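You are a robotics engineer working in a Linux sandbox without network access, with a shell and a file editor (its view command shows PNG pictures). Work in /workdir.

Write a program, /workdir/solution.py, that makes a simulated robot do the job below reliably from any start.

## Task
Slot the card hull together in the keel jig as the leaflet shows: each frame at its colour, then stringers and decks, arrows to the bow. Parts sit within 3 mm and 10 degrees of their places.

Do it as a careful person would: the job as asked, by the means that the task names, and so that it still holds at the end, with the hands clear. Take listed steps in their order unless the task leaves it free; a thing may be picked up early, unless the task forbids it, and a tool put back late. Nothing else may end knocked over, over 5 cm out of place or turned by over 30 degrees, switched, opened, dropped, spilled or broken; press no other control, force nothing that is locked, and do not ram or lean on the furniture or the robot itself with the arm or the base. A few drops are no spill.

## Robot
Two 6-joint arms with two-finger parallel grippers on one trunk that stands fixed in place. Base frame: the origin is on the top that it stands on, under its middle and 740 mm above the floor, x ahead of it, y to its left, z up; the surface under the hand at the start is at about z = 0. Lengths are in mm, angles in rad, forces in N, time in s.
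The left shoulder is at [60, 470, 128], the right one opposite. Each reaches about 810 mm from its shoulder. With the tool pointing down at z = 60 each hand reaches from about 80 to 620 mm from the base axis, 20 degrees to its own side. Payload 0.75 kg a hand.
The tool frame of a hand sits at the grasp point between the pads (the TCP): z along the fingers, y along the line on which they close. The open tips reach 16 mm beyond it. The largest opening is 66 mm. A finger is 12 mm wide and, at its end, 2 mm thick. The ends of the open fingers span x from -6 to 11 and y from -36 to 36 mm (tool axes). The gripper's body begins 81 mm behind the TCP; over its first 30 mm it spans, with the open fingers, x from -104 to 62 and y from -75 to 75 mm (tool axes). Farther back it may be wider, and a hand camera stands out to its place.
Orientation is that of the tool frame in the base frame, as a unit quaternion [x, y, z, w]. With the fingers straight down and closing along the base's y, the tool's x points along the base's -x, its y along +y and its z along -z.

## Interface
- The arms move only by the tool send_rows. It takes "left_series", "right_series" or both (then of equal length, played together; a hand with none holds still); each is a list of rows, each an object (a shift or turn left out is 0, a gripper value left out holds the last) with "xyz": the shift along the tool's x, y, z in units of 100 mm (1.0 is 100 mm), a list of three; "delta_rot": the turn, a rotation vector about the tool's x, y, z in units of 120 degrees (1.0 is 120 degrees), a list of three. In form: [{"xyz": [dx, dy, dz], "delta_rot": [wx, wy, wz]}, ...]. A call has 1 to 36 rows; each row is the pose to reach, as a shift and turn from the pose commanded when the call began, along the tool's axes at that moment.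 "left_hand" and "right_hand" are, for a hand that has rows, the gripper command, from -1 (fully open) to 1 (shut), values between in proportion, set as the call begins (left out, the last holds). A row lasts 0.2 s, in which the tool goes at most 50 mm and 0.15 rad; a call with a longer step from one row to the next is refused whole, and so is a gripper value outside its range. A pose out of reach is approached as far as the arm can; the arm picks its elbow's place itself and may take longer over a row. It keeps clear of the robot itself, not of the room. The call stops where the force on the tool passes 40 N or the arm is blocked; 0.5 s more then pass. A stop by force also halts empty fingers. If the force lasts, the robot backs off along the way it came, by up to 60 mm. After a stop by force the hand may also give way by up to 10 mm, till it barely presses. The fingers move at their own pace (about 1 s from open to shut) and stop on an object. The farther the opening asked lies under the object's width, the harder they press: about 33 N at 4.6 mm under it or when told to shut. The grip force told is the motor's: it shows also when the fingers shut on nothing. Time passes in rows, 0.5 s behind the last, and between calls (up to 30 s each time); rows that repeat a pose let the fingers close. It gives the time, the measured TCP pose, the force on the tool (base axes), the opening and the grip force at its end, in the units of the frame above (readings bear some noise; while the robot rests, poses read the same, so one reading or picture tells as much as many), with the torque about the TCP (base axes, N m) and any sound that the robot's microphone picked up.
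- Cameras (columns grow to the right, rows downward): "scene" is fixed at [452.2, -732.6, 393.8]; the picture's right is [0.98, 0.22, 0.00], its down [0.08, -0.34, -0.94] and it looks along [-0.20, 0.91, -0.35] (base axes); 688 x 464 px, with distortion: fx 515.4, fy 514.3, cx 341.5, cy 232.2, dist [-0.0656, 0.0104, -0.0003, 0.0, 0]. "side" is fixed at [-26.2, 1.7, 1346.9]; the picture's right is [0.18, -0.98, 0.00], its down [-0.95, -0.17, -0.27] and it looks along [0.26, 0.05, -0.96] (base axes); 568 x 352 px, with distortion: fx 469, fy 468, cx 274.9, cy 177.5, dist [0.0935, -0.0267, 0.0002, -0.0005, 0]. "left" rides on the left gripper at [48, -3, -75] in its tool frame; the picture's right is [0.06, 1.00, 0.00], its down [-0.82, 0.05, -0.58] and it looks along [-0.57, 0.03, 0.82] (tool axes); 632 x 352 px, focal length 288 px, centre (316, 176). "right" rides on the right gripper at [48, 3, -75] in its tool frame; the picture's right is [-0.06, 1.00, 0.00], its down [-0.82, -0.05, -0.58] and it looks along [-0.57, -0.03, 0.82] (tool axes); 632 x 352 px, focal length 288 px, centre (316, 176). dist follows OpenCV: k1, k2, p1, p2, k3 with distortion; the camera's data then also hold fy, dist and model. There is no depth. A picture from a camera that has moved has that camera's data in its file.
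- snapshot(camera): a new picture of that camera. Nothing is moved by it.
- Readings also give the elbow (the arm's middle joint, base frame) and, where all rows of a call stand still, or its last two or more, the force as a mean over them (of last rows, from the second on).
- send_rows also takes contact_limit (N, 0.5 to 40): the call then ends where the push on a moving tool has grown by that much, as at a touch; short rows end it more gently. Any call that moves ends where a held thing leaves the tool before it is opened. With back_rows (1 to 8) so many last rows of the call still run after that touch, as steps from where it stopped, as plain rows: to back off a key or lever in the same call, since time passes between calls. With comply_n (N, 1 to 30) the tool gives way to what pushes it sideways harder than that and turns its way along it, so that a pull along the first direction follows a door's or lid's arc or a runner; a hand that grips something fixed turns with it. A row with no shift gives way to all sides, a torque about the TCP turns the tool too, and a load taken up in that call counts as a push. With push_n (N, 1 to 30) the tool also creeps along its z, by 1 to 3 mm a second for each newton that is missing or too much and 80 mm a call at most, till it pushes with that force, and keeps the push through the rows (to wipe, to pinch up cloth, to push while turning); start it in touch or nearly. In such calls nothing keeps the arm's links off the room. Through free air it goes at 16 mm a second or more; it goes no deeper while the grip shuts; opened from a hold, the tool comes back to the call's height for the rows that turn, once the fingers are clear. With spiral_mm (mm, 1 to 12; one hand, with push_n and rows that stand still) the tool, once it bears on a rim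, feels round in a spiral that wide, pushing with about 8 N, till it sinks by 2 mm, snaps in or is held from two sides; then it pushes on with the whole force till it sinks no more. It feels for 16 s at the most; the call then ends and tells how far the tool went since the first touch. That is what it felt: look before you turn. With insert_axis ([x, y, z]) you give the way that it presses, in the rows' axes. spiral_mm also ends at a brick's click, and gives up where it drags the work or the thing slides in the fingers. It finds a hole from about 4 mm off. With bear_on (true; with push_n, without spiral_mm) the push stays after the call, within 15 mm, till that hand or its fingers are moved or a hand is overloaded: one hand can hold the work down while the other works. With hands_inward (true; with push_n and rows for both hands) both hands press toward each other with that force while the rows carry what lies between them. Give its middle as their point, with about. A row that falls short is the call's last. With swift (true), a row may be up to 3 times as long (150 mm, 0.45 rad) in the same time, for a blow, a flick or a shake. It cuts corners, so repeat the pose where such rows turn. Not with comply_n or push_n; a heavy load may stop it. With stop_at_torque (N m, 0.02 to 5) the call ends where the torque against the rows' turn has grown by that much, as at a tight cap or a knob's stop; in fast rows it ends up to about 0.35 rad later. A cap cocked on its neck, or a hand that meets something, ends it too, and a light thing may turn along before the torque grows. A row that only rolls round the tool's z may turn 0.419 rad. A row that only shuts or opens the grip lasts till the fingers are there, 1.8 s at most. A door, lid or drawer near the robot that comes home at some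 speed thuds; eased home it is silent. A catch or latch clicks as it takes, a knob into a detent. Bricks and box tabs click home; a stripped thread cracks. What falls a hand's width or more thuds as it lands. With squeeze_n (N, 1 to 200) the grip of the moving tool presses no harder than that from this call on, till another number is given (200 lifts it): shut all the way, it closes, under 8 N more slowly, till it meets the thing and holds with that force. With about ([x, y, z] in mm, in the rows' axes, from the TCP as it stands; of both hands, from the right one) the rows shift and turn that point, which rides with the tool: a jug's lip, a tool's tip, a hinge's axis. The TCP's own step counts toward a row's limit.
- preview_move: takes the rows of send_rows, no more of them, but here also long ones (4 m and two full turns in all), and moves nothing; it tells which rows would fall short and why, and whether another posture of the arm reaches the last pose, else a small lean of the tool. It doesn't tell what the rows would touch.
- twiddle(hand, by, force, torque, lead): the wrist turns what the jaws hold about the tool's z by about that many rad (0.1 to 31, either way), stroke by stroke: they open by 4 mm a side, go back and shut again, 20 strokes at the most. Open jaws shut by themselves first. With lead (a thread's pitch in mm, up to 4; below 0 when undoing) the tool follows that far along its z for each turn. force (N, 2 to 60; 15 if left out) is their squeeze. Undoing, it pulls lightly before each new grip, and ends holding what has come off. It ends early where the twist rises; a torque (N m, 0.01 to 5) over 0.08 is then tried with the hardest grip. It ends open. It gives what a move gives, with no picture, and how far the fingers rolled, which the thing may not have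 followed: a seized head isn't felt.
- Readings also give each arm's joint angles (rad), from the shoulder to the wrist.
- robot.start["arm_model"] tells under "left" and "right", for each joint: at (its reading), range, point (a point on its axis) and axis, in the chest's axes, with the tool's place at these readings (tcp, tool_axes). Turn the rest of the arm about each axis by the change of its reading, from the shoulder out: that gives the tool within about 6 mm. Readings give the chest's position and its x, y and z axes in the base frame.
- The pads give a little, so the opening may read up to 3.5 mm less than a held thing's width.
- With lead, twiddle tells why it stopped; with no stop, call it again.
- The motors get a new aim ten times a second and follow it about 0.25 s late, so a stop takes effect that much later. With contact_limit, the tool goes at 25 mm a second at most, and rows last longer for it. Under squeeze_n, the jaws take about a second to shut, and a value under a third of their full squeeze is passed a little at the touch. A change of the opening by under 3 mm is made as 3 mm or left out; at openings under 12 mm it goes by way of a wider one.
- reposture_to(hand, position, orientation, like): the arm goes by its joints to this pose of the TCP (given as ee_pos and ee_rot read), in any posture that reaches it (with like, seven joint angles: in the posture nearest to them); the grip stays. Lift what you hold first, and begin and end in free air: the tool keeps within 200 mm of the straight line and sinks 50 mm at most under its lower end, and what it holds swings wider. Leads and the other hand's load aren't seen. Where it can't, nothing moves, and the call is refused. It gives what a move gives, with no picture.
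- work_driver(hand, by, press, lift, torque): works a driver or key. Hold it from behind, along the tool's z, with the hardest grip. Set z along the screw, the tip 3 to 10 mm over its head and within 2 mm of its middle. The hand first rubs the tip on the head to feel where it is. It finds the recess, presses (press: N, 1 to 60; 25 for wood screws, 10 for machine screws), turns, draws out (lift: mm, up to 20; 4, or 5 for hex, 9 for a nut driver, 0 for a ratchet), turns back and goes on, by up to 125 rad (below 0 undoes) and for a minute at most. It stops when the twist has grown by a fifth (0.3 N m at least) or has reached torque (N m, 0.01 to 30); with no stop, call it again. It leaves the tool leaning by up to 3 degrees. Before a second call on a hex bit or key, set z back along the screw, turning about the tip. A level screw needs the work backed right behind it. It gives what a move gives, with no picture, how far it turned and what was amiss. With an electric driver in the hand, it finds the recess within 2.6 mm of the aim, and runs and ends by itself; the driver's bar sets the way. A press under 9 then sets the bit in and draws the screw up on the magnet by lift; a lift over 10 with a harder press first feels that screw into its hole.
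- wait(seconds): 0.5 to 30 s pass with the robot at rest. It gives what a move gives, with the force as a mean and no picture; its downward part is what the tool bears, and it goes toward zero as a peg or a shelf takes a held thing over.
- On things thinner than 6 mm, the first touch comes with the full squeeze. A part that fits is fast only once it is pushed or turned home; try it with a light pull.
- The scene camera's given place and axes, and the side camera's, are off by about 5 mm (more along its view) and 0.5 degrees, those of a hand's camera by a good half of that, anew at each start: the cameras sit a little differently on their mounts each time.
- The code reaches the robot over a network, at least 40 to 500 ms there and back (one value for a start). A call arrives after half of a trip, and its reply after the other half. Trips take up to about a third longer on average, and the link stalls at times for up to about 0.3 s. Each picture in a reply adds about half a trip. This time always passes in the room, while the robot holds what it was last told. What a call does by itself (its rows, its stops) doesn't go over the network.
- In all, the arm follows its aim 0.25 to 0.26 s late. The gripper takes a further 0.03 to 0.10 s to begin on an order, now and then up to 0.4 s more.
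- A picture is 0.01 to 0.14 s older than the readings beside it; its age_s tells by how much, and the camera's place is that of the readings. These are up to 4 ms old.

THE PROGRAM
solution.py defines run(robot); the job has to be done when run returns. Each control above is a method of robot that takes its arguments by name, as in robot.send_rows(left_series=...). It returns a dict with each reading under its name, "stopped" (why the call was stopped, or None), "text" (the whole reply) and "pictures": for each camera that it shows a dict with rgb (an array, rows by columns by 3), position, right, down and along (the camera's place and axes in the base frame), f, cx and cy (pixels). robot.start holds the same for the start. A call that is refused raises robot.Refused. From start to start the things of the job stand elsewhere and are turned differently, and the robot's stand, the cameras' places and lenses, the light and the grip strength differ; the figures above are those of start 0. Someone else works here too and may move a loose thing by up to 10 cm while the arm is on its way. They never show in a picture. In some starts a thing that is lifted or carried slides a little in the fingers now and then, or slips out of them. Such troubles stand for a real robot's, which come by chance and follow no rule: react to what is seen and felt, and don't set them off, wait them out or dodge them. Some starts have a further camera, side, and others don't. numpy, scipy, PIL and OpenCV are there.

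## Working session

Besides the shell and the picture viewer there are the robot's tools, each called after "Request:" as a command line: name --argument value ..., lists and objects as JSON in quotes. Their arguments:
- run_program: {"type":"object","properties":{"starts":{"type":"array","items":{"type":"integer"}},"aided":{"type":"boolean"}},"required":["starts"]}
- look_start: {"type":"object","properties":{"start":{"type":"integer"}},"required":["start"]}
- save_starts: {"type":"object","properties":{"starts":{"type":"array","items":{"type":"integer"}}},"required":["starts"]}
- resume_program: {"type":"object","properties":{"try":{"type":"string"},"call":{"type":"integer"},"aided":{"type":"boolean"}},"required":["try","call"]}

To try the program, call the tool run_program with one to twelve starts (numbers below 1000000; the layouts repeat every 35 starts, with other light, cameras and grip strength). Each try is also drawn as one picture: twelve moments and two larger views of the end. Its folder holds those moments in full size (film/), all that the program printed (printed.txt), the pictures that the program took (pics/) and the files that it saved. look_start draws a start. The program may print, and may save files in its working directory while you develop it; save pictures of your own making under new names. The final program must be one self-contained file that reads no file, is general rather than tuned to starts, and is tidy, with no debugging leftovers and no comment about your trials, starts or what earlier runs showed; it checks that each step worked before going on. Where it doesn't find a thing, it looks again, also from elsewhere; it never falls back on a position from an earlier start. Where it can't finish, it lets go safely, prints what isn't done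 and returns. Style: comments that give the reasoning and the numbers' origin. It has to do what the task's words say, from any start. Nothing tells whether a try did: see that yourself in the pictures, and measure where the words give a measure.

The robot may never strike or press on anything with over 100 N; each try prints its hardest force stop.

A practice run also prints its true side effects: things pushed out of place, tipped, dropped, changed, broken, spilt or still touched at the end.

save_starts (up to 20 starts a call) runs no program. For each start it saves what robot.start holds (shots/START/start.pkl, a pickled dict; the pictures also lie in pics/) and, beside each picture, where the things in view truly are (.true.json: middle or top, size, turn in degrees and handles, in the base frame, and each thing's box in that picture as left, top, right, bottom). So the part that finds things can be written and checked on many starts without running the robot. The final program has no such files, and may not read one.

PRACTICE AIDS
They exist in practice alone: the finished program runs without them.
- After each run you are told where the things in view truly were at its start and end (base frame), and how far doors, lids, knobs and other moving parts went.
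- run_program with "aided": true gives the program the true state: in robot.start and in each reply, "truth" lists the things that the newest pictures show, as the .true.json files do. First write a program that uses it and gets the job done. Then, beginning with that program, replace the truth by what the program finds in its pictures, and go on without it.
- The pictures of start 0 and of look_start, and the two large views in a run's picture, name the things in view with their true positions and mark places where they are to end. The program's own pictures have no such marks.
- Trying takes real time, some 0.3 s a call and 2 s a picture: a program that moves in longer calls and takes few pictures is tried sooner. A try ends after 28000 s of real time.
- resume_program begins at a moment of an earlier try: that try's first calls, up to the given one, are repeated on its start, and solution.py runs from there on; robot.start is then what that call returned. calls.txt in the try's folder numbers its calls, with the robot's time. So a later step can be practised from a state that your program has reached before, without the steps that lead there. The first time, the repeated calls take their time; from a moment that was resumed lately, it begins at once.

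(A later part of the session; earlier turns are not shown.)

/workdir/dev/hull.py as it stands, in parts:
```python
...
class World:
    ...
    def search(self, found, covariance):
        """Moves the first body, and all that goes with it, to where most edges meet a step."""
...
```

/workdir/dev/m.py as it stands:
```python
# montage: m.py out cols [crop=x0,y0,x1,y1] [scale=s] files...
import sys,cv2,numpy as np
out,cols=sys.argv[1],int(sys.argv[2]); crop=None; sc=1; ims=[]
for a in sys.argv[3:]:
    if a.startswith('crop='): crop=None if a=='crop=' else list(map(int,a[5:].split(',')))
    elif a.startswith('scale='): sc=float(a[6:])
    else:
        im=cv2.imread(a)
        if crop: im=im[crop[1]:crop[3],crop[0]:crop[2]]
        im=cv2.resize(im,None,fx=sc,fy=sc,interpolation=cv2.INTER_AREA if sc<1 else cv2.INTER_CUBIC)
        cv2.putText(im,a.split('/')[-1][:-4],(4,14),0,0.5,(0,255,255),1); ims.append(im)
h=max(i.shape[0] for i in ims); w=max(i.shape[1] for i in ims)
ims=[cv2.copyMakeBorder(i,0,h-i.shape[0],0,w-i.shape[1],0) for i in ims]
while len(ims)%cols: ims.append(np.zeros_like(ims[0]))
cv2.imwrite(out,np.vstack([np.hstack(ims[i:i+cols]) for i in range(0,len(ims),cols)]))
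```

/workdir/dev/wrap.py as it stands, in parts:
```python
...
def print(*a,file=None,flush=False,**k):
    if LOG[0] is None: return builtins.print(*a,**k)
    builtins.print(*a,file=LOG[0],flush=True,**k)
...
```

Request:
run_program --starts '[23,24,25,26,27,28,31,33,34,18,22,6]'

```text
start 23: the program ran to its end; ended at 1104 s after 682 calls; force stops 0; side effects: none; picture: runs/016_start23/film.png
truly, at the start (base frame, mm): keel middle [523.0, 75.0, 36.0], turned -90.0 degrees; red frame middle [385.0, 30.0, 31.0], turned -90.0 degrees; orange frame middle [385.0, 190.0, 31.0], turned -90.0 degrees; yellow frame middle [385.0, -50.0, 31.0], turned -90.0 degrees; green frame middle [385.0, 110.0, 31.0], turned -90.0 degrees; teal frame middle [385.0, 230.0, 31.0], turned -90.0 degrees; blue frame middle [385.0, -90.0, 31.0], turned -90.0 degrees; purple frame middle [385.0, 150.0, 31.0], turned -90.0 degrees; pink frame middle [385.0, -10.0, 31.0], turned -90.0 degrees; black frame middle [385.0, 70.0, 31.0], turned -90.0 degrees; stringer middle [459.0, 70.0, 14.0], turned -90.0 degrees; stringer middle [491.0, 70.0, 14.0], turned -90.0 degrees; bow deck middle [372.0, -227.0, 10.0], turned 79.0 degrees; fore deck middle [359.0, 332.0, 10.0], turned 105.0 degrees; middle deck middle [134.0, -202.0, 10.0], turned -93.0 degrees; stern deck middle [157.0, 261.0, 10.0], turned -85.0 degrees
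truly, at the end (base frame, mm): keel middle [267.0, 76.0, 44.0], turned -90.0 degrees; red frame middle [267.0, 221.0, 41.0], turned -90.0 degrees; orange frame middle [267.0, 179.0, 41.0], turned 90.0 degrees; yellow frame middle [267.0, 137.0, 41.0], turned -88.0 degrees; green frame middle [267.0, 95.0, 41.0], turned -88.0 degrees; teal frame middle [267.0, 53.0, 41.0], turned -86.0 degrees; blue frame middle [267.0, 11.0, 41.0], turned -86.0 degrees; purple frame middle [267.0, -31.0, 41.0], turned -90.0 degrees; pink frame middle [267.0, -73.0, 41.0], turned -91.0 degrees; black frame middle [267.0, -115.0, 41.0], turned -90.0 degrees; stringer middle [289.0, 33.0, 58.0], turned -90.0 degrees; stringer middle [245.0, 32.0, 58.0], turned -90.0 degrees; bow deck middle [267.0, 231.0, 76.0], turned -90.0 degrees; fore deck middle [267.0, 116.0, 76.0], turned -90.0 degrees; middle deck middle [266.0, 10.0, 76.0], turned -90.0 degrees; stern deck middle [267.0, -83.0, 76.0], turned -90.0 degrees
A step failed: the fingers did not close on the orange frame.
A step failed: the orange frame is nowhere to be seen.
The hull is built.
real 1658 cpu 124 sim 1103.5

start 24: the program ran to its end; ended at 973 s after 589 calls; force stops 0; side effects: none; picture: runs/016_start24/film.png
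truly, at the start (base frame, mm): keel middle [473.0, 25.0, 36.0], turned -90.0 degrees; red frame middle [335.0, -20.0, 31.0], turned -90.0 degrees; orange frame middle [335.0, 140.0, 31.0], turned -90.0 degrees; yellow frame middle [335.0, -100.0, 31.0], turned -90.0 degrees; green frame middle [335.0, 60.0, 31.0], turned -90.0 degrees; teal frame middle [335.0, 180.0, 31.0], turned -90.0 degrees; blue frame middle [335.0, -140.0, 31.0], turned -90.0 degrees; purple frame middle [335.0, 100.0, 31.0], turned -90.0 degrees; pink frame middle [335.0, -60.0, 31.0], turned -90.0 degrees; black frame middle [335.0, 20.0, 31.0], turned -90.0 degrees; stringer middle [409.0, 20.0, 14.0], turned -90.0 degrees; stringer middle [441.0, 20.0, 14.0], turned -90.0 degrees; bow deck middle [374.0, -218.0, 10.0], turned -29.0 degrees; fore deck middle [340.0, 439.0, 10.0], turned -41.0 degrees; middle deck middle [206.0, -278.0, 10.0], turned 52.0 degrees; stern deck middle [49.0, 307.0, 10.0], turned 69.0 degrees
truly, at the end (base frame, mm): keel middle [217.0, 26.0, 44.0], turned -90.0 degrees; red frame middle [217.0, 170.0, 41.0], turned -90.0 degrees; orange frame middle [217.0, 128.0, 41.0], turned -90.0 degrees; yellow frame middle [217.0, 86.0, 41.0], turned -90.0 degrees; green frame middle [217.0, 45.0, 41.0], turned -90.0 degrees; teal frame middle [217.0, 3.0, 41.0], turned -89.0 degrees; blue frame middle [217.0, -39.0, 41.0], turned -90.0 degrees; purple frame middle [217.0, -81.0, 41.0], turned -90.0 degrees; pink frame middle [217.0, -123.0, 41.0], turned -90.0 degrees; black frame middle [217.0, -165.0, 41.0], turned -90.0 degrees; stringer middle [239.0, -19.0, 58.0], turned -90.0 degrees; stringer middle [195.0, -20.0, 58.0], turned -90.0 degrees; bow deck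 middle [216.0, 181.0, 76.0], turned -90.0 degrees; fore deck middle [217.0, 66.0, 76.0], turned -90.0 degrees; middle deck middle [217.0, -39.0, 76.0], turned -90.0 degrees; stern deck middle [217.0, -134.0, 76.0], turned -90.0 degrees
The hull is built.
real 1500 cpu 94 sim 973.0

start 25: the program ran to its end; ended at 1262 s after 796 calls; force stops 1, the hardest at 40 N; side effects: none; picture: runs/016_start25/film.png
truly, at the start (base frame, mm): keel middle [523.0, 25.0, 36.0], turned -90.0 degrees; red frame middle [385.0, -20.0, 31.0], turned -90.0 degrees; orange frame middle [385.0, 140.0, 31.0], turned -90.0 degrees; yellow frame middle [385.0, -100.0, 31.0], turned -90.0 degrees; green frame middle [385.0, 60.0, 31.0], turned -90.0 degrees; teal frame middle [385.0, 180.0, 31.0], turned -90.0 degrees; blue frame middle [385.0, -140.0, 31.0], turned -90.0 degrees; purple frame middle [385.0, 100.0, 31.0], turned -90.0 degrees; pink frame middle [385.0, -60.0, 31.0], turned -90.0 degrees; black frame middle [385.0, 20.0, 31.0], turned -90.0 degrees; stringer middle [459.0, 20.0, 14.0], turned -90.0 degrees; stringer middle [491.0, 20.0, 14.0], turned -90.0 degrees; bow deck middle [365.0, -282.0, 10.0], turned -57.0 degrees; fore deck middle [492.0, 364.0, 10.0], turned -139.0 degrees; middle deck middle [196.0, -296.0, 10.0], turned -13.0 degrees; stern deck middle [251.0, 322.0, 10.0], turned 64.0 degrees
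truly, at the end (base frame, mm): keel middle [267.0, 26.0, 44.0], turned -90.0 degrees; red frame middle [267.0, 170.0, 41.0], turned -90.0 degrees; orange frame middle [267.0, 128.0, 41.0], turned -90.0 degrees; yellow frame middle [267.0, 86.0, 41.0], turned -90.0 degrees; green frame middle [267.0, 44.0, 41.0], turned -90.0 degrees; teal frame middle [438.0, 63.0, 15.0], turned -180.0 degrees; blue frame middle [267.0, -40.0, 41.0], turned -90.0 degrees; purple frame middle [267.0, -82.0, 41.0], turned -90.0 degrees; pink frame middle [267.0, -124.0, 41.0], turned -90.0 degrees; black frame middle [267.0, -166.0, 41.0], turned -90.0 degrees; stringer middle [289.0, -18.0, 58.0], turned -90.0 degrees; stringer middle [245.0, -19.0, 58.0], turned -90.0 degrees; bow deck middle [267.0, 181.0, 76.0], turned -90.0 degrees; fore deck middle [267.0, 65.0, 76.0], turned -90.0 degrees; middle deck middle [267.0, -39.0, 76.0], turned -90.0 degrees; stern deck middle [267.0, -133.0, 76.0], turned -90.0 degrees
A step failed: the far stringer does not go in.
A step failed: the far stringer does not go in.
A step failed: the far stringer does not come to rest.
A step failed: the left arm stopped: stopped in row 22 (left hand): the force on the tool passed its limit at 40 N (the readings are from after the stop); the commanded pose is now the measured one.
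A step failed: the far stringer does not come to rest.
A step failed: the cameras do not make out the far stringer in the hand.
A step failed: the far stringer does not come to rest.
A step failed: the cameras do not make out the far stringer in the hand.
A step failed: the far stringer does not come to rest.
A step failed: the cameras do not make out the far stringer in the hand.
The hull is built.
real 2062 cpu 171 sim 1262.2

start 26: the program ran to its end; ended at 1246 s after 812 calls; force stops 0; side effects: none; picture: runs/016_start26/film.png
truly, at the start (base frame, mm): keel middle [473.0, 125.0, 36.0], turned -90.0 degrees; red frame middle [335.0, 80.0, 31.0], turned -90.0 degrees; orange frame middle [335.0, 240.0, 31.0], turned -90.0 degrees; yellow frame middle [335.0, 0.0, 31.0], turned -90.0 degrees; green frame middle [335.0, 160.0, 31.0], turned -90.0 degrees; teal frame middle [335.0, 280.0, 31.0], turned -90.0 degrees; blue frame middle [335.0, -40.0, 31.0], turned -90.0 degrees; purple frame middle [335.0, 200.0, 31.0], turned -90.0 degrees; pink frame middle [335.0, 40.0, 31.0], turned -90.0 degrees; black frame middle [335.0, 120.0, 31.0], turned -90.0 degrees; stringer middle [409.0, 120.0, 14.0], turned -90.0 degrees; stringer middle [441.0, 120.0, 14.0], turned -90.0 degrees; bow deck middle [431.0, -179.0, 10.0], turned 148.0 degrees; fore deck middle [341.0, 413.0, 10.0], turned -173.0 degrees; middle deck middle [78.0, -128.0, 10.0], turned 125.0 degrees; stern deck middle [21.0, 216.0, 10.0], turned 110.0 degrees
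truly, at the end (base frame, mm): keel middle [217.0, 126.0, 44.0], turned -90.0 degrees; red frame middle [217.0, 271.0, 41.0], turned -89.0 degrees; orange frame middle [217.0, 229.0, 41.0], turned -89.0 degrees; yellow frame middle [217.0, 187.0, 41.0], turned -90.0 degrees; green frame middle [217.0, 145.0, 41.0], turned -90.0 degrees; teal frame middle [217.0, 103.0, 41.0], turned -90.0 degrees; blue frame middle [217.0, 61.0, 41.0], turned -90.0 degrees; purple frame middle [217.0, 19.0, 41.0], turned -90.0 degrees; pink frame middle [217.0, -23.0, 41.0], turned -90.0 degrees; black frame middle [217.0, -65.0, 41.0], turned -90.0 degrees; stringer middle [239.0, 81.0, 58.0], turned -90.0 degrees; stringer middle [195.0, 83.0, 58.0], turned -90.0 degrees; bow deck middle [217.0, 282.0, 76.0], turned -90.0 degrees; fore deck middle [217.0, 166.0, 76.0], turned -90.0 degrees; middle deck middle [216.0, 61.0, 76.0], turned -90.0 degrees; stern deck middle [217.0, -33.0, 76.0], turned -90.0 degrees
A step failed: the orange frame is not where it was.
A step failed: the orange frame is not where it was.
A step failed: the orange frame is nowhere to be seen.
A step failed: the orange frame is not where it was.
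A step failed: the orange frame is nowhere to be seen.
A step failed: the orange frame is not where it was.
A step failed: the orange frame is not where it was.
A step failed: the orange frame is nowhere to be seen.
A step failed: the bow deck does not go in.
A step failed: the fore deck is not where it was.
The hull is built.
real 1895 cpu 179 sim 1245.5

start 27: the program ran to its end; ended at 1987 s after 1077 calls; force stops 0; side effects: none; picture: runs/016_start27/film.png
truly, at the start (base frame, mm): keel middle [523.0, 25.0, 36.0], turned -90.0 degrees; red frame middle [385.0, -20.0, 31.0], turned -90.0 degrees; orange frame middle [385.0, 140.0, 31.0], turned -90.0 degrees; yellow frame middle [385.0, -100.0, 31.0], turned -90.0 degrees; green frame middle [385.0, 60.0, 31.0], turned -90.0 degrees; teal frame middle [385.0, 180.0, 31.0], turned -90.0 degrees; blue frame middle [385.0, -140.0, 31.0], turned -90.0 degrees; purple frame middle [385.0, 100.0, 31.0], turned -90.0 degrees; pink frame middle [385.0, -60.0, 31.0], turned -90.0 degrees; black frame middle [385.0, 20.0, 31.0], turned -90.0 degrees; stringer middle [459.0, 20.0, 14.0], turned -90.0 degrees; stringer middle [491.0, 20.0, 14.0], turned -90.0 degrees; bow deck middle [369.0, -236.0, 10.0], turned -142.0 degrees; fore deck middle [425.0, 283.0, 10.0], turned -179.0 degrees; middle deck middle [170.0, -114.0, 10.0], turned 53.0 degrees; stern deck middle [171.0, 329.0, 10.0], turned 64.0 degrees
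truly, at the end (base frame, mm): keel middle [268.0, 26.0, 44.0], turned -90.0 degrees; red frame middle [268.0, 170.0, 41.0], turned -90.0 degrees; orange frame middle [268.0, 129.0, 41.0], turned -85.0 degrees; yellow frame middle [268.0, 87.0, 41.0], turned -90.0 degrees; green frame middle [268.0, 45.0, 41.0], turned -91.0 degrees; teal frame middle [268.0, 3.0, 41.0], turned -90.0 degrees; blue frame middle [268.0, -39.0, 41.0], turned -90.0 degrees; purple frame middle [268.0, -81.0, 41.0], turned -90.0 degrees; pink frame middle [268.0, -123.0, 41.0], turned -91.0 degrees; black frame middle [268.0, -165.0, 41.0], turned -90.0 degrees; stringer middle [290.0, -18.0, 57.0], turned -90.0 degrees; stringer middle [495.0, 22.0, 14.0], turned -90.0 degrees; bow deck middle [369.0, -236.0, 10.0], turned -142.0 degrees; fore deck middle [425.0, 283.0, 10.0], turned -179.0 degrees; middle deck middle [137.0, -32.0, 10.0], turned 48.0 degrees; stern deck middle [171.0, 329.0, 10.0], turned 64.0 degrees
A step failed: the far stringer does not go in.
A step failed: the fingers did not close on the near stringer.
A step failed: the near stringer is nowhere to be seen.
A step failed: the near stringer is nowhere to be seen.
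A step failed: the near stringer is nowhere to be seen.
A step failed: the near stringer is nowhere to be seen.
A step failed: the near stringer is nowhere to be seen.
A step failed: the near stringer is nowhere to be seen.
A step failed: the near stringer is nowhere to be seen.
A step failed: the near stringer is nowhere to be seen.
A step failed: the near stringer is nowhere to be seen.
A step failed: the near stringer cannot be put in its place.
Not in place: near stringer, bow deck, fore deck, middle deck, stern deck.
real 2729 cpu 323 sim 1986.7

start 28: the program ran to its end; ended at 986 s after 716 calls; force stops 0; side effects: none; picture: runs/016_start28/film.png
truly, at the start (base frame, mm): keel middle [473.0, 125.0, 36.0], turned -90.0 degrees; red frame middle [335.0, 80.0, 31.0], turned -90.0 degrees; orange frame middle [335.0, 240.0, 31.0], turned -90.0 degrees; yellow frame middle [335.0, 0.0, 31.0], turned -90.0 degrees; green frame middle [335.0, 160.0, 31.0], turned -90.0 degrees; teal frame middle [335.0, 280.0, 31.0], turned -90.0 degrees; blue frame middle [335.0, -40.0, 31.0], turned -90.0 degrees; purple frame middle [335.0, 200.0, 31.0], turned -90.0 degrees; pink frame middle [335.0, 40.0, 31.0], turned -90.0 degrees; black frame middle [335.0, 120.0, 31.0], turned -90.0 degrees; stringer middle [409.0, 120.0, 14.0], turned -90.0 degrees; stringer middle [441.0, 120.0, 14.0], turned -90.0 degrees; bow deck middle [257.0, -171.0, 10.0], turned -141.0 degrees; fore deck middle [241.0, 428.0, 10.0], turned -175.0 degrees; middle deck middle [98.0, -141.0, 10.0], turned 76.0 degrees; stern deck middle [66.0, 299.0, 10.0], turned -89.0 degrees
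truly, at the end (base frame, mm): keel middle [217.0, 124.0, 44.0], turned -90.0 degrees; red frame middle [217.0, 270.0, 41.0], turned -90.0 degrees; orange frame middle [217.0, 227.0, 41.0], turned -90.0 degrees; yellow frame middle [217.0, 185.0, 41.0], turned -90.0 degrees; green frame middle [217.0, 143.0, 41.0], turned -89.0 degrees; teal frame middle [217.0, 101.0, 41.0], turned -89.0 degrees; blue frame middle [217.0, 59.0, 41.0], turned -89.0 degrees; purple frame middle [217.0, 17.0, 41.0], turned -89.0 degrees; pink frame middle [217.0, -25.0, 41.0], turned -90.0 degrees; black frame middle [217.0, -67.0, 41.0], turned -90.0 degrees; stringer middle [239.0, 80.0, 58.0], turned -90.0 degrees; stringer middle [195.0, 81.0, 58.0], turned -90.0 degrees; bow deck middle [217.0, 280.0, 76.0], turned -90.0 degrees; fore deck middle [217.0, 164.0, 76.0], turned -90.0 degrees; middle deck middle [217.0, 59.0, 76.0], turned -90.0 degrees; stern deck middle [217.0, -35.0, 76.0], turned -90.0 degrees
The hull is built.
real 1684 cpu 133 sim 985.6

start 31: the program ran to its end; ended at 913 s after 561 calls; force stops 0; side effects: none; picture: runs/016_start31/film.png
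truly, at the start (base frame, mm): keel middle [523.0, 75.0, 36.0], turned -90.0 degrees; red frame middle [385.0, 30.0, 31.0], turned -90.0 degrees; orange frame middle [385.0, 190.0, 31.0], turned -90.0 degrees; yellow frame middle [385.0, -50.0, 31.0], turned -90.0 degrees; green frame middle [385.0, 110.0, 31.0], turned -90.0 degrees; teal frame middle [385.0, 230.0, 31.0], turned -90.0 degrees; blue frame middle [385.0, -90.0, 31.0], turned -90.0 degrees; purple frame middle [385.0, 150.0, 31.0], turned -90.0 degrees; pink frame middle [385.0, -10.0, 31.0], turned -90.0 degrees; black frame middle [385.0, 70.0, 31.0], turned -90.0 degrees; stringer middle [459.0, 70.0, 14.0], turned -90.0 degrees; stringer middle [491.0, 70.0, 14.0], turned -90.0 degrees; bow deck middle [423.0, -235.0, 10.0], turned -128.0 degrees; fore deck middle [409.0, 358.0, 10.0], turned -60.0 degrees; middle deck middle [182.0, -245.0, 10.0], turned 65.0 degrees; stern deck middle [255.0, 394.0, 10.0], turned 92.0 degrees
truly, at the end (base frame, mm): keel middle [267.0, 75.0, 44.0], turned -90.0 degrees; red frame middle [267.0, 220.0, 41.0], turned -90.0 degrees; orange frame middle [267.0, 178.0, 41.0], turned -90.0 degrees; yellow frame middle [267.0, 136.0, 41.0], turned -90.0 degrees; green frame middle [267.0, 94.0, 41.0], turned -90.0 degrees; teal frame middle [267.0, 52.0, 41.0], turned -90.0 degrees; blue frame middle [267.0, 10.0, 41.0], turned -90.0 degrees; purple frame middle [267.0, -32.0, 41.0], turned -90.0 degrees; pink frame middle [267.0, -74.0, 41.0], turned -90.0 degrees; black frame middle [267.0, -116.0, 41.0], turned -91.0 degrees; stringer middle [289.0, 32.0, 58.0], turned -90.0 degrees; stringer middle [245.0, 32.0, 58.0], turned -90.0 degrees; bow deck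 middle [267.0, 232.0, 76.0], turned -90.0 degrees; fore deck middle [267.0, 116.0, 76.0], turned -90.0 degrees; middle deck middle [267.0, 11.0, 76.0], turned -90.0 degrees; stern deck middle [267.0, -83.0, 76.0], turned -90.0 degrees
The hull is built.
real 1384 cpu 94 sim 912.8

start 33: the program ran to its end; ended at 910 s after 603 calls; force stops 0; side effects: none; picture: runs/016_start33/film.png
truly, at the start (base frame, mm): keel middle [473.0, 25.0, 36.0], turned -90.0 degrees; red frame middle [335.0, -20.0, 31.0], turned -90.0 degrees; orange frame middle [335.0, 140.0, 31.0], turned -90.0 degrees; yellow frame middle [335.0, -100.0, 31.0], turned -90.0 degrees; green frame middle [335.0, 60.0, 31.0], turned -90.0 degrees; teal frame middle [335.0, 180.0, 31.0], turned -90.0 degrees; blue frame middle [335.0, -140.0, 31.0], turned -90.0 degrees; purple frame middle [335.0, 100.0, 31.0], turned -90.0 degrees; pink frame middle [335.0, -60.0, 31.0], turned -90.0 degrees; black frame middle [335.0, 20.0, 31.0], turned -90.0 degrees; stringer middle [409.0, 20.0, 14.0], turned -90.0 degrees; stringer middle [441.0, 20.0, 14.0], turned -90.0 degrees; bow deck middle [378.0, -288.0, 10.0], turned 168.0 degrees; fore deck middle [431.0, 330.0, 10.0], turned -74.0 degrees; middle deck middle [181.0, -266.0, 10.0], turned -105.0 degrees; stern deck middle [109.0, 227.0, 10.0], turned -76.0 degrees
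truly, at the end (base frame, mm): keel middle [217.0, 26.0, 44.0], turned -90.0 degrees; red frame middle [217.0, 171.0, 41.0], turned -90.0 degrees; orange frame middle [217.0, 129.0, 41.0], turned -90.0 degrees; yellow frame middle [217.0, 87.0, 41.0], turned -90.0 degrees; green frame middle [217.0, 45.0, 41.0], turned -90.0 degrees; teal frame middle [217.0, 3.0, 41.0], turned -89.0 degrees; blue frame middle [217.0, -39.0, 41.0], turned -90.0 degrees; purple frame middle [217.0, -81.0, 41.0], turned -90.0 degrees; pink frame middle [217.0, -123.0, 41.0], turned -90.0 degrees; black frame middle [217.0, -165.0, 41.0], turned -88.0 degrees; stringer middle [239.0, -20.0, 58.0], turned -90.0 degrees; stringer middle [195.0, -19.0, 58.0], turned -90.0 degrees; bow deck middle [217.0, 182.0, 76.0], turned -90.0 degrees; fore deck middle [217.0, 65.0, 76.0], turned -90.0 degrees; middle deck middle [217.0, -39.0, 76.0], turned -90.0 degrees; stern deck middle [217.0, -134.0, 76.0], turned -90.0 degrees
The hull is built.
real 1436 cpu 105 sim 909.8

start 34: the program ran to its end; ended at 764 s after 546 calls; force stops 0; side effects: none; picture: runs/016_start34/film.png
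truly, at the start (base frame, mm): keel middle [523.0, 75.0, 36.0], turned -90.0 degrees; red frame middle [385.0, 30.0, 31.0], turned -90.0 degrees; orange frame middle [385.0, 190.0, 31.0], turned -90.0 degrees; yellow frame middle [385.0, -50.0, 31.0], turned -90.0 degrees; green frame middle [385.0, 110.0, 31.0], turned -90.0 degrees; teal frame middle [385.0, 230.0, 31.0], turned -90.0 degrees; blue frame middle [385.0, -90.0, 31.0], turned -90.0 degrees; purple frame middle [385.0, 150.0, 31.0], turned -90.0 degrees; pink frame middle [385.0, -10.0, 31.0], turned -90.0 degrees; black frame middle [385.0, 70.0, 31.0], turned -90.0 degrees; stringer middle [459.0, 70.0, 14.0], turned -90.0 degrees; stringer middle [491.0, 70.0, 14.0], turned -90.0 degrees; bow deck middle [348.0, -202.0, 10.0], turned 55.0 degrees; fore deck middle [411.0, 400.0, 10.0], turned -12.0 degrees; middle deck middle [120.0, -149.0, 10.0], turned 154.0 degrees; stern deck middle [124.0, 176.0, 10.0], turned 1.0 degrees
truly, at the end (base frame, mm): keel middle [267.0, 75.0, 44.0], turned -90.0 degrees; red frame middle [267.0, 220.0, 41.0], turned -89.0 degrees; orange frame middle [267.0, 178.0, 41.0], turned -89.0 degrees; yellow frame middle [267.0, 136.0, 41.0], turned -89.0 degrees; green frame middle [267.0, 94.0, 41.0], turned -89.0 degrees; teal frame middle [267.0, 52.0, 41.0], turned -89.0 degrees; blue frame middle [267.0, 10.0, 41.0], turned -89.0 degrees; purple frame middle [267.0, -32.0, 41.0], turned -89.0 degrees; pink frame middle [267.0, -74.0, 41.0], turned -89.0 degrees; black frame middle [267.0, -116.0, 41.0], turned -90.0 degrees; stringer middle [289.0, 31.0, 58.0], turned -90.0 degrees; stringer middle [245.0, 31.0, 58.0], turned -90.0 degrees; bow deck middle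 [267.0, 231.0, 76.0], turned -90.0 degrees; fore deck middle [267.0, 115.0, 76.0], turned -90.0 degrees; middle deck middle [267.0, 10.0, 76.0], turned -90.0 degrees; stern deck middle [267.0, -84.0, 76.0], turned -90.0 degrees
The hull is built.
real 1233 cpu 91 sim 764.0

start 18: the program ran to its end; ended at 1108 s after 622 calls; force stops 0; side effects: none; picture: runs/016_start18/film.png
truly, at the start (base frame, mm): keel middle [473.0, 25.0, 36.0], turned -90.0 degrees; red frame middle [335.0, -20.0, 31.0], turned -90.0 degrees; orange frame middle [335.0, 140.0, 31.0], turned -90.0 degrees; yellow frame middle [335.0, -100.0, 31.0], turned -90.0 degrees; green frame middle [335.0, 60.0, 31.0], turned -90.0 degrees; teal frame middle [335.0, 180.0, 31.0], turned -90.0 degrees; blue frame middle [335.0, -140.0, 31.0], turned -90.0 degrees; purple frame middle [335.0, 100.0, 31.0], turned -90.0 degrees; pink frame middle [335.0, -60.0, 31.0], turned -90.0 degrees; black frame middle [335.0, 20.0, 31.0], turned -90.0 degrees; stringer middle [409.0, 12.0, 14.0], turned -90.0 degrees; stringer middle [441.0, 20.0, 14.0], turned -90.0 degrees; bow deck middle [370.0, -261.0, 10.0], turned 144.0 degrees; fore deck middle [395.0, 329.0, 10.0], turned -58.0 degrees; middle deck middle [119.0, -274.0, 10.0], turned -27.0 degrees; stern deck middle [165.0, 328.0, 10.0], turned -5.0 degrees
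truly, at the end (base frame, mm): keel middle [217.0, 25.0, 44.0], turned -90.0 degrees; red frame middle [217.0, 170.0, 41.0], turned -90.0 degrees; orange frame middle [217.0, 128.0, 41.0], turned -90.0 degrees; yellow frame middle [217.0, 86.0, 41.0], turned -89.0 degrees; green frame middle [217.0, 44.0, 41.0], turned -89.0 degrees; teal frame middle [217.0, 2.0, 41.0], turned -89.0 degrees; blue frame middle [217.0, -40.0, 41.0], turned -89.0 degrees; purple frame middle [217.0, -82.0, 41.0], turned -89.0 degrees; pink frame middle [217.0, -124.0, 41.0], turned -89.0 degrees; black frame middle [217.0, -166.0, 41.0], turned -90.0 degrees; stringer middle [239.0, -20.0, 58.0], turned -90.0 degrees; stringer middle [195.0, -20.0, 58.0], turned -90.0 degrees; bow deck middle [217.0, 181.0, 76.0], turned -90.0 degrees; fore deck middle [216.0, 65.0, 76.0], turned -90.0 degrees; middle deck middle [216.0, -40.0, 76.0], turned -90.0 degrees; stern deck middle [216.0, -134.0, 76.0], turned -90.0 degrees
The hull is built.
real 1631 cpu 100 sim 1107.9

start 22: the program ran to its end; ended at 1149 s after 655 calls; force stops 0; side effects: none; picture: runs/016_start22/film.png
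truly, at the start (base frame, mm): keel middle [523.0, 75.0, 36.0], turned -90.0 degrees; red frame middle [385.0, 30.0, 31.0], turned -90.0 degrees; orange frame middle [385.0, 190.0, 31.0], turned -90.0 degrees; yellow frame middle [385.0, -50.0, 31.0], turned -90.0 degrees; green frame middle [385.0, 110.0, 31.0], turned -90.0 degrees; teal frame middle [385.0, 230.0, 31.0], turned -90.0 degrees; blue frame middle [385.0, -90.0, 31.0], turned -90.0 degrees; purple frame middle [385.0, 150.0, 31.0], turned -90.0 degrees; pink frame middle [385.0, -10.0, 31.0], turned -90.0 degrees; black frame middle [385.0, 70.0, 31.0], turned -90.0 degrees; stringer middle [459.0, 70.0, 14.0], turned -90.0 degrees; stringer middle [491.0, 70.0, 14.0], turned -90.0 degrees; bow deck middle [427.0, -163.0, 10.0], turned -22.0 degrees; fore deck middle [387.0, 351.0, 10.0], turned 27.0 degrees; middle deck middle [104.0, -167.0, 10.0], turned 152.0 degrees; stern deck middle [207.0, 486.0, 10.0], turned 149.0 degrees
truly, at the end (base frame, mm): keel middle [268.0, 74.0, 44.0], turned -90.0 degrees; red frame middle [268.0, 219.0, 41.0], turned -90.0 degrees; orange frame middle [268.0, 177.0, 41.0], turned -90.0 degrees; yellow frame middle [268.0, 135.0, 41.0], turned -90.0 degrees; green frame middle [268.0, 93.0, 41.0], turned -90.0 degrees; teal frame middle [268.0, 51.0, 41.0], turned -90.0 degrees; blue frame middle [268.0, 9.0, 41.0], turned -90.0 degrees; purple frame middle [268.0, -33.0, 41.0], turned -90.0 degrees; pink frame middle [268.0, -75.0, 41.0], turned -90.0 degrees; black frame middle [268.0, -117.0, 41.0], turned -90.0 degrees; stringer middle [291.0, 31.0, 57.0], turned -90.0 degrees; stringer middle [247.0, 31.0, 59.0], turned -90.0 degrees; bow deck middle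 [269.0, 231.0, 76.0], turned -90.0 degrees; fore deck middle [270.0, 115.0, 76.0], turned -90.0 degrees; middle deck middle [270.0, 9.0, 76.0], turned -90.0 degrees; stern deck middle [286.0, 87.0, 90.0], turned -126.0 degrees
A step failed: the left arm stopped: stopped in row 23 (left hand): the held thing left the tool; the commanded pose is now the measured one.
A step failed: no arm reaches the stern deck and its place.
A step failed: no arm reaches the stern deck and its place.
A step failed: no arm reaches the stern deck and its place.
A step failed: no arm reaches the stern deck and its place.
A step failed: no arm reaches the stern deck and its place.
A step failed: no arm reaches the stern deck and its place.
A step failed: no arm reaches the stern deck and its place.
A step failed: no arm reaches the stern deck and its place.
A step failed: no arm reaches the stern deck and its place.
A step failed: the stern deck cannot be put in its place.
Not in place: stern deck.
real 1698 cpu 162 sim 1149.2

start 6: the program ran to its end; ended at 976 s after 619 calls; force stops 0; side effects: none; picture: runs/016_start6/film.png
truly, at the start (base frame, mm): keel middle [473.0, 25.0, 36.0], turned -90.0 degrees; red frame middle [335.0, -20.0, 31.0], turned -90.0 degrees; orange frame middle [335.0, 140.0, 31.0], turned -90.0 degrees; yellow frame middle [335.0, -100.0, 31.0], turned -90.0 degrees; green frame middle [335.0, 60.0, 31.0], turned -90.0 degrees; teal frame middle [335.0, 180.0, 31.0], turned -90.0 degrees; blue frame middle [335.0, -140.0, 31.0], turned -90.0 degrees; purple frame middle [335.0, 100.0, 31.0], turned -90.0 degrees; pink frame middle [335.0, -60.0, 31.0], turned -90.0 degrees; black frame middle [335.0, 20.0, 31.0], turned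 -90.0 degrees; stringer middle [409.0, 20.0, 14.0], turned -90.0 degrees; stringer middle [441.0, 20.0, 14.0], turned -90.0 degrees; bow deck middle [327.0, -238.0, 10.0], turned -56.0 degrees; fore deck middle [361.0, 383.0, 10.0], turned 96.0 degrees; middle deck middle [135.0, -231.0, 10.0], turned 111.0 degrees; stern deck middle [193.0, 359.0, 10.0], turned 145.0 degrees
truly, at the end (base frame, mm): keel middle [217.0, 26.0, 44.0], turned -90.0 degrees; red frame middle [217.0, 171.0, 41.0], turned -90.0 degrees; orange frame middle [217.0, 129.0, 41.0], turned 90.0 degrees; yellow frame middle [217.0, 87.0, 41.0], turned -89.0 degrees; green frame middle [217.0, 45.0, 41.0], turned -89.0 degrees; teal frame middle [217.0, 2.0, 41.0], turned -88.0 degrees; blue frame middle [217.0, -40.0, 41.0], turned -88.0 degrees; purple frame middle [217.0, -81.0, 41.0], turned -88.0 degrees; pink frame middle [217.0, -123.0, 41.0], turned -88.0 degrees; black frame middle [217.0, -165.0, 41.0], turned -90.0 degrees; stringer middle [239.0, -18.0, 58.0], turned -90.0 degrees; stringer middle [195.0, -20.0, 58.0], turned -90.0 degrees; bow deck middle [217.0, 181.0, 76.0], turned -90.0 degrees; fore deck middle [217.0, 65.0, 76.0], turned -90.0 degrees; middle deck middle [217.0, -40.0, 76.0], turned -90.0 degrees; stern deck middle [218.0, -133.0, 76.0], turned -90.0 degrees
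A step failed: the fingers did not close on the orange frame.
The hull is built.
real 1535 cpu 112 sim 975.8
```

```bash
cd /workdir; for s in 23 6; do echo == $s; awk '/FIT_IN.*orange/{f=1} /FIT_IN.*yellow/{f=0} f' runs/016_start$s/log.txt | cut -c1-200 | awk 'NR<=32 || /^[A-Z]/ || /->/' | head -70; done
```

```text
== 23
FIT_IN [c58] orange frame
PICK [c58] left orange frame  grasp [-13.   0.  40.] z [0.34, 0.0, -0.94]
    92.8 c59 l  7 to [-15.5 120.1 115. ] miss [-0.7  0.4 -0.9 -0.2  0.1  0.2] open 65.8 grip 0.1 F [-8.  9. -1.]
      see 23l 0.73/497 0.1s (0.3 0.0) | orange 0.44/63 by [-0.1  0.5  0.  -0.3 -0.  -1.7] at [ -0.3 120.3   6.1] -1.9
      see 23l 0.74/472 0.1s (0.3 0.0) | orange 0.56/76 by [-6.4 -3.5 11.2 -4.1  0.5 -1.3] at [ -6.5 116.3  17.3] -1.5
    94.6 c61 l  3 to [-21.4 121.   98.2] miss [-0.8  0.8 -1.2  0.1 -0.1  0.1] open 22.0 grip 0.1 F [ 10. -12.  -0.]
      see 24l 0.73/529 0.1s (0.4 0.1) | orange 0.61/67 by [ 0.1 -0.3 -0.  -0.6 -0.   0.7] at [ -6.5 116.   17.3] -0.8
    96.9 c63 l  4 to [-21.4 121.1  73.2] miss [-0.1  0.5 -1.5  0.2 -0.  -0.1] open 22.0 grip 0.2 F [ 0. -2.  6.]
      see 25l 0.72/490 0.1s (0.3 0.0)
    98.9 c65 l  2 to [-21.3 121.1  73.2] miss [ 1.2 -0.3  0.6  0.1 -0.1  0. ] open 22.0 grip 0.0 F [ 2. -1. -8.]
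   100.8 c66 l  6 to [-20.  120.9  73.8] miss [ 0.6 -0.2  0.8 -0.  -0.1  0. ] open 0.0 grip 24.5 F [ 1. -0. -2.]
TROUBLE the fingers did not close on the orange frame
RECOVER [c66] orange frame
   102.6 c67 l  6 to [-19.4 120.6  74.6] miss [-0.  -0.1  0.2 -0.  -0.1  0.1] open 14.0 grip 0.1 F [ 1. -0. -2.]
   104.4 c68 l  5 to [-19.5 120.5 124.9] miss [ 1.6  0.3  1.7  0.1 -0.2  0.3] open 14.0 grip 0.1 F [ 1. -1. -9.]
FIT_IN [c68] orange frame
LOCATE [c68] orange frame
INSPECT [c68] orange frame
   106.5 c69 l  6 to [-45.7 120.  151.7] miss [ 0.8  0.1 -1.1 -0.1 -0.2 -0.3] open 66.0 grip 0.0 F [-12.   8.  -3.]
      see 26l 0.71/601 0.1s (0.5 0.1)
      spot orange frame 0.67 [ -2.8 123.5   6. ] 0
      see 26l 0.72/645 0.1s (0.0 0.0) | orange 0.54/37 by [ 3.1 -3.3  0.  -0.   0.   2.2] at [  0.3 120.1   6. ] 2.0
      see 26l 0.72/647 0.2s (0.0 0.0) | orange 0.54/37 by [-3.1  3.4  0.   0.  -0.   2. ] at [  0.3 120.1   6. ] -178.2
      see 26l 0.72/620 0.2s (0.0 0.0) | orange 0.38/49 by [ 2.  -9.9  0.1  0.   0.   0.2] at [  7.1 125.4   6.1] 89.9
      see 26l 0.72/619 0.2s (0.0 0.0) | orange 0.38/49 by [-1.9  9.9  0.1 -0.  -0.   0.2] at [  7.1 125.4   6.1] -90.0
      see 26l 0.72/642 0.2s (0.0 0.0) | orange 0.50/35 by [ 2.   3.5 -0.  -0.   0.   1.4] at [ -4.8 120.    6. ] -178.8
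      SEEK FAILED orange frame
   109.4 c71 l  4 to [-70.  127.5 220.4] miss [-0.3 -0.7 -1.3  0.1 -0.  -0.1] open 66.0 grip 0.1 F [ 1. -1. -7.]
      see 27l 0.69/586 0.1s (0.3 0.1)
      spot orange frame 0.53 [ -1.6 121.4   6. ] -178
      see 27l 0.70/564 0.2s (0.1 0.0) | orange 0.51/29 by [-2.3  1.4  0.   0.  -0.   4.2] at [  0.7 120.1   6. ] -173.9
      see 27l 0.70/565 0.2s (0.1 0.0) | orange 0.50/29 by [ 2.2 -1.4  0.  -0.   0.   4.1] at [  0.7 120.1   6. ] 6.0
      ->  at [  6.5 118.6   6. ] 179.8
      ->  at [-25.5 262.2   0.2] -165.4
INSPECT [c76] orange frame
      ->  at [ -13.  -297.8    0. ] 169.2
      ->  at [-228.4  190.7    0.1] 4.3
      ->  at [-251.6 -272.4   -0. ] -3.2
TROUBLE the orange frame is nowhere to be seen
RECOVER [c124] orange frame
FIT_IN [c124] orange frame
LOCATE [c124] orange frame
INSPECT [c132] orange frame
INSPECT [c159] orange frame
      ->  at [  0.6 123.8   6. ] 179.2
PICK [c161] left orange frame  grasp [-13.   0.  40.] z [0.34, 0.0, -0.94]
SET_IN [c176] left orange frame
LET_GO [c184] left orange frame keel
== 6
FIT_IN [c56] orange frame
PICK [c56] left orange frame  grasp [-13.   0.  40.] z [0.34, 0.0, -0.94]
    91.2 c57 l  7 to [-15.4 120.  115. ] miss [-0.2  0.9  0.4 -0.2 -0.2 -0.2] open 65.8 grip 0.1 F [-9. 12. -2.]
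      see 23l 0.74/493 0.1s (0.8 0.1) | orange 0.50/64 by [-0.2  0.6  0.  -0.2 -0.  -1.8] at [ -0.3 120.5   6.1] -1.8
      see 23l 0.75/498 0.1s (0.8 0.1) | orange 0.54/54 by [-5.1  1.8 15.2  2.2 -2.1 -1.9] at [ -5.2 121.8  21.2] -1.9
    93.0 c59 l  3 to [-22.6 120.2 101.6] miss [ 0.8  0.4 -0.1  0.1  0.1 -0.1] open 22.1 grip 0.0 F [ 3. -3.  8.]
      see 24l 0.73/454 0.2s (0.3 0.1) | orange 0.45/56 by [-1.4  0.1 -0.1  0.2 -0.4 -0. ] at [ -6.6 121.9  21.1] -1.9
      see 24l 0.73/453 0.1s (0.3 0.1) | orange 0.48/56 by [-1.7  0.4 -0.3  0.6 -0.1  0.1] at [ -6.9 122.2  20.9] -1.8
    95.2 c61 l  5 to [-24.4 120.   76.1] miss [ 0.5 -0.7  0.5  0.1 -0.  -0.2] open 22.1 grip 0.2 F [ 2. -3.  6.]
      see 25l 0.71/488 0.1s (0.2 0.1)
    97.5 c63 l  6 to [-24.1 119.4  76.6] miss [-0.6  0.7 -0.2  0.2  0.1  0.2] open 0.0 grip 25.1 F [-4.  8. -5.]
TROUBLE the fingers did not close on the orange frame
RECOVER [c63] orange frame
    99.3 c64 l  6 to [-24.7 120.1  76.3] miss [ 0.5 -0.1  0.4 -0.2 -0.1  0.2] open 13.9 grip 0.0 F [ 2. -4.  1.]
   101.2 c65 l  5 to [-24.2 120.  124.9] miss [-0.2 -0.4 -0.3 -0.1  0.1 -0.1] open 13.9 grip 0.0 F [ -0.   2. -10.]
FIT_IN [c65] orange frame
LOCATE [c65] orange frame
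INSPECT [c65] orange frame
   103.2 c66 l  6 to [-46.9 124.8 152.3] miss [ 0.3  0.1 -0.4  0.1 -0.3 -0.1] open 66.0 grip 0.1 F [-11.  14.  -6.]
      see 26l 0.73/628 0.1s (0.5 0.1)
      spot orange frame 0.44 [ -3.7 119.    6. ] 3
      see 26l 0.73/599 0.1s (0.0 0.0) | orange 0.56/38 by [ 3.7 -0.5  0.   0.   0.  -0.2] at [  0.1 118.7   6. ] 3.2
      see 26l 0.74/599 0.1s (0.0 0.0) | orange 0.51/40 by [-3.4  0.4  0.  -0.   0.  -0.5] at [ -0.3 118.8   6. ] -177.0
      see 26l 0.74/567 0.1s (0.0 0.0) | orange 0.46/51 by [  0.1 -11.    0.    0.   -0.   -2.9] at [  7.3 119.7   6. ] 90.6
      see 26l 0.74/565 0.1s (0.0 0.0) | orange 0.45/50 by [-0.2 11.   0.  -0.   0.  -2.7] at [  7.3 119.8   6. ] -89.2
      see 26l 0.73/600 0.1s (0.0 0.0) | orange 0.53/38 by [-3.6  0.5  0.  -0.  -0.  -0.5] at [ -0.1 118.7   6. ] -177.0
      SEEK FAILED orange frame
   105.8 c68 l  4 to [-74.9 124.8 232.3] miss [ 0.5  0.3 -1.4  0.3 -0.1  0. ] open 66.0 grip 0.1 F [  0.   1. -10.]
      see 27l 0.72/575 0.1s (0.1 0.1)
      spot orange frame 0.31 [-21.8 117.    6. ] -1
      see 27l 0.71/585 0.1s (0.0 0.0) | orange 0.63/26 by [-1.5  6.6 -0.  -0.  -0.   0.6] at [-23.2 123.7   6. ] -0.2
      see 27l 0.71/584 0.2s (0.0 0.0) | orange 0.62/26 by [ 1.4 -6.5 -0.   0.   0.   0.8] at [-23.1 123.6   6. ] 179.9
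      ->  at [-23.2 123.7   6. ] -0.2
      ->  at [ 26.3 362.6   0. ] -174.2
      ->  at [  -8.1 -257.8    0. ] 34.5
      ->  at [-141.5  339.     0. ] -125.3
      ->  at [-199.7 -251.2    0. ] -159.3
INSPECT [c82] orange frame
      ->  at [ -0.1 119.9   6. ] -179.9
PICK [c85] left orange frame  grasp [-13.   0.  40.] z [0.34, 0.0, -0.94]
SET_IN [c102] left orange frame
LET_GO [c110] left orange frame keel
```

```bash
cd /workdir; awk '/FIT_IN.*orange/{f=1} /FIT_IN.*yellow/{f=0} f' runs/016_start26/log.txt | cut -c1-200 | head -12; python3 - <<'E'
import re,glob,collections,numpy as np
D=collections.defaultdict(list)
for f in glob.glob('runs/01[456]_*/log.txt')+glob.glob('runs/01[34]_*/printed.txt'):
    pick=False; seen=set()
    for l in open(f):
        if l[0].isupper(): pick=l.startswith('PICK')
        m=re.search(r'see (\d+)[lr] [\d./]+ [\d.]+s \(.*?\) \| (\w+) ([\d.]+)/(\d+)',l)
        if m and pick and m[1] not in seen: seen.add(m[1]); D[m[2]].append(float(m[3]))
for k,v in D.items(): print(k,len(v),np.percentile(v,[0,2,10,50]).round(2))
E
python3 dev/m.py v/a.png 2 scale=.62 runs/016_start26/ov/02[23]_*.jpg runs/016_start23/ov/02[36]_*.jpg
```

```text
FIT_IN [c55] orange frame
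PICK [c55] left orange frame  grasp [-13.   0.  40.] z [0.34, 0.0, -0.94]
    78.0 c56 l  7 to [-15.7 120.3 115. ] miss [ 0.1  2.2 -0.1 -0.1  0.   0. ] open 66.0 grip 0.1 F [-9.  8. -0.]
      see 23l 0.75/411 0.1s (0.3 0.1) | orange 0.35/59 by [-0.  -0.9  0.   0.1  0.   3. ] at [ -0.  119.1   6. ] 2.3
      see 23l 0.76/407 0.1s (0.3 0.1) | orange 0.36/61 by [-3.3 -2.4  3.6 -1.5 -0.2  3.3] at [ -3.4 117.7   9.6] 2.6
      SEEK FAILED orange frame
TROUBLE the orange frame is not where it was
RECOVER [c57] orange frame
    79.6 c58 l  2 to [-16.  122.9 125. ] miss [-1.4  0.3 -0.1 -0.3  0.1  0.1] open 66.0 grip 0.1 F [ 3. -3. -7.]
FIT_IN [c58] orange frame
LOCATE [c58] orange frame
INSPECT [c58] orange frame
keel 80 [0.6  0.61 0.66 0.72]
red 84 [0.66 0.68 0.71 0.78]
orange 91 [0.34 0.35 0.42 0.55]
yellow 132 [0.52 0.56 0.6  0.67]
green 80 [0.72 0.74 0.76 0.81]
teal 80 [0.7  0.71 0.74 0.78]
blue 80 [0.65 0.68 0.71 0.8 ]
purple 118 [0.66 0.69 0.72 0.78]
pink 78 [0.68 0.7  0.72 0.77]
black 92 [0.51 0.53 0.6  0.68]
far 86 [0.63 0.65 0.72 0.81]
near 80 [0.4  0.71 0.76 0.81]
bow 142 [0.09 0.76 0.8  0.82]
fore 69 [0.09 0.8  0.82 0.83]
middle 65 [0.09 0.79 0.81 0.82]
stern 106 [0.14 0.74 0.8  0.82]
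```

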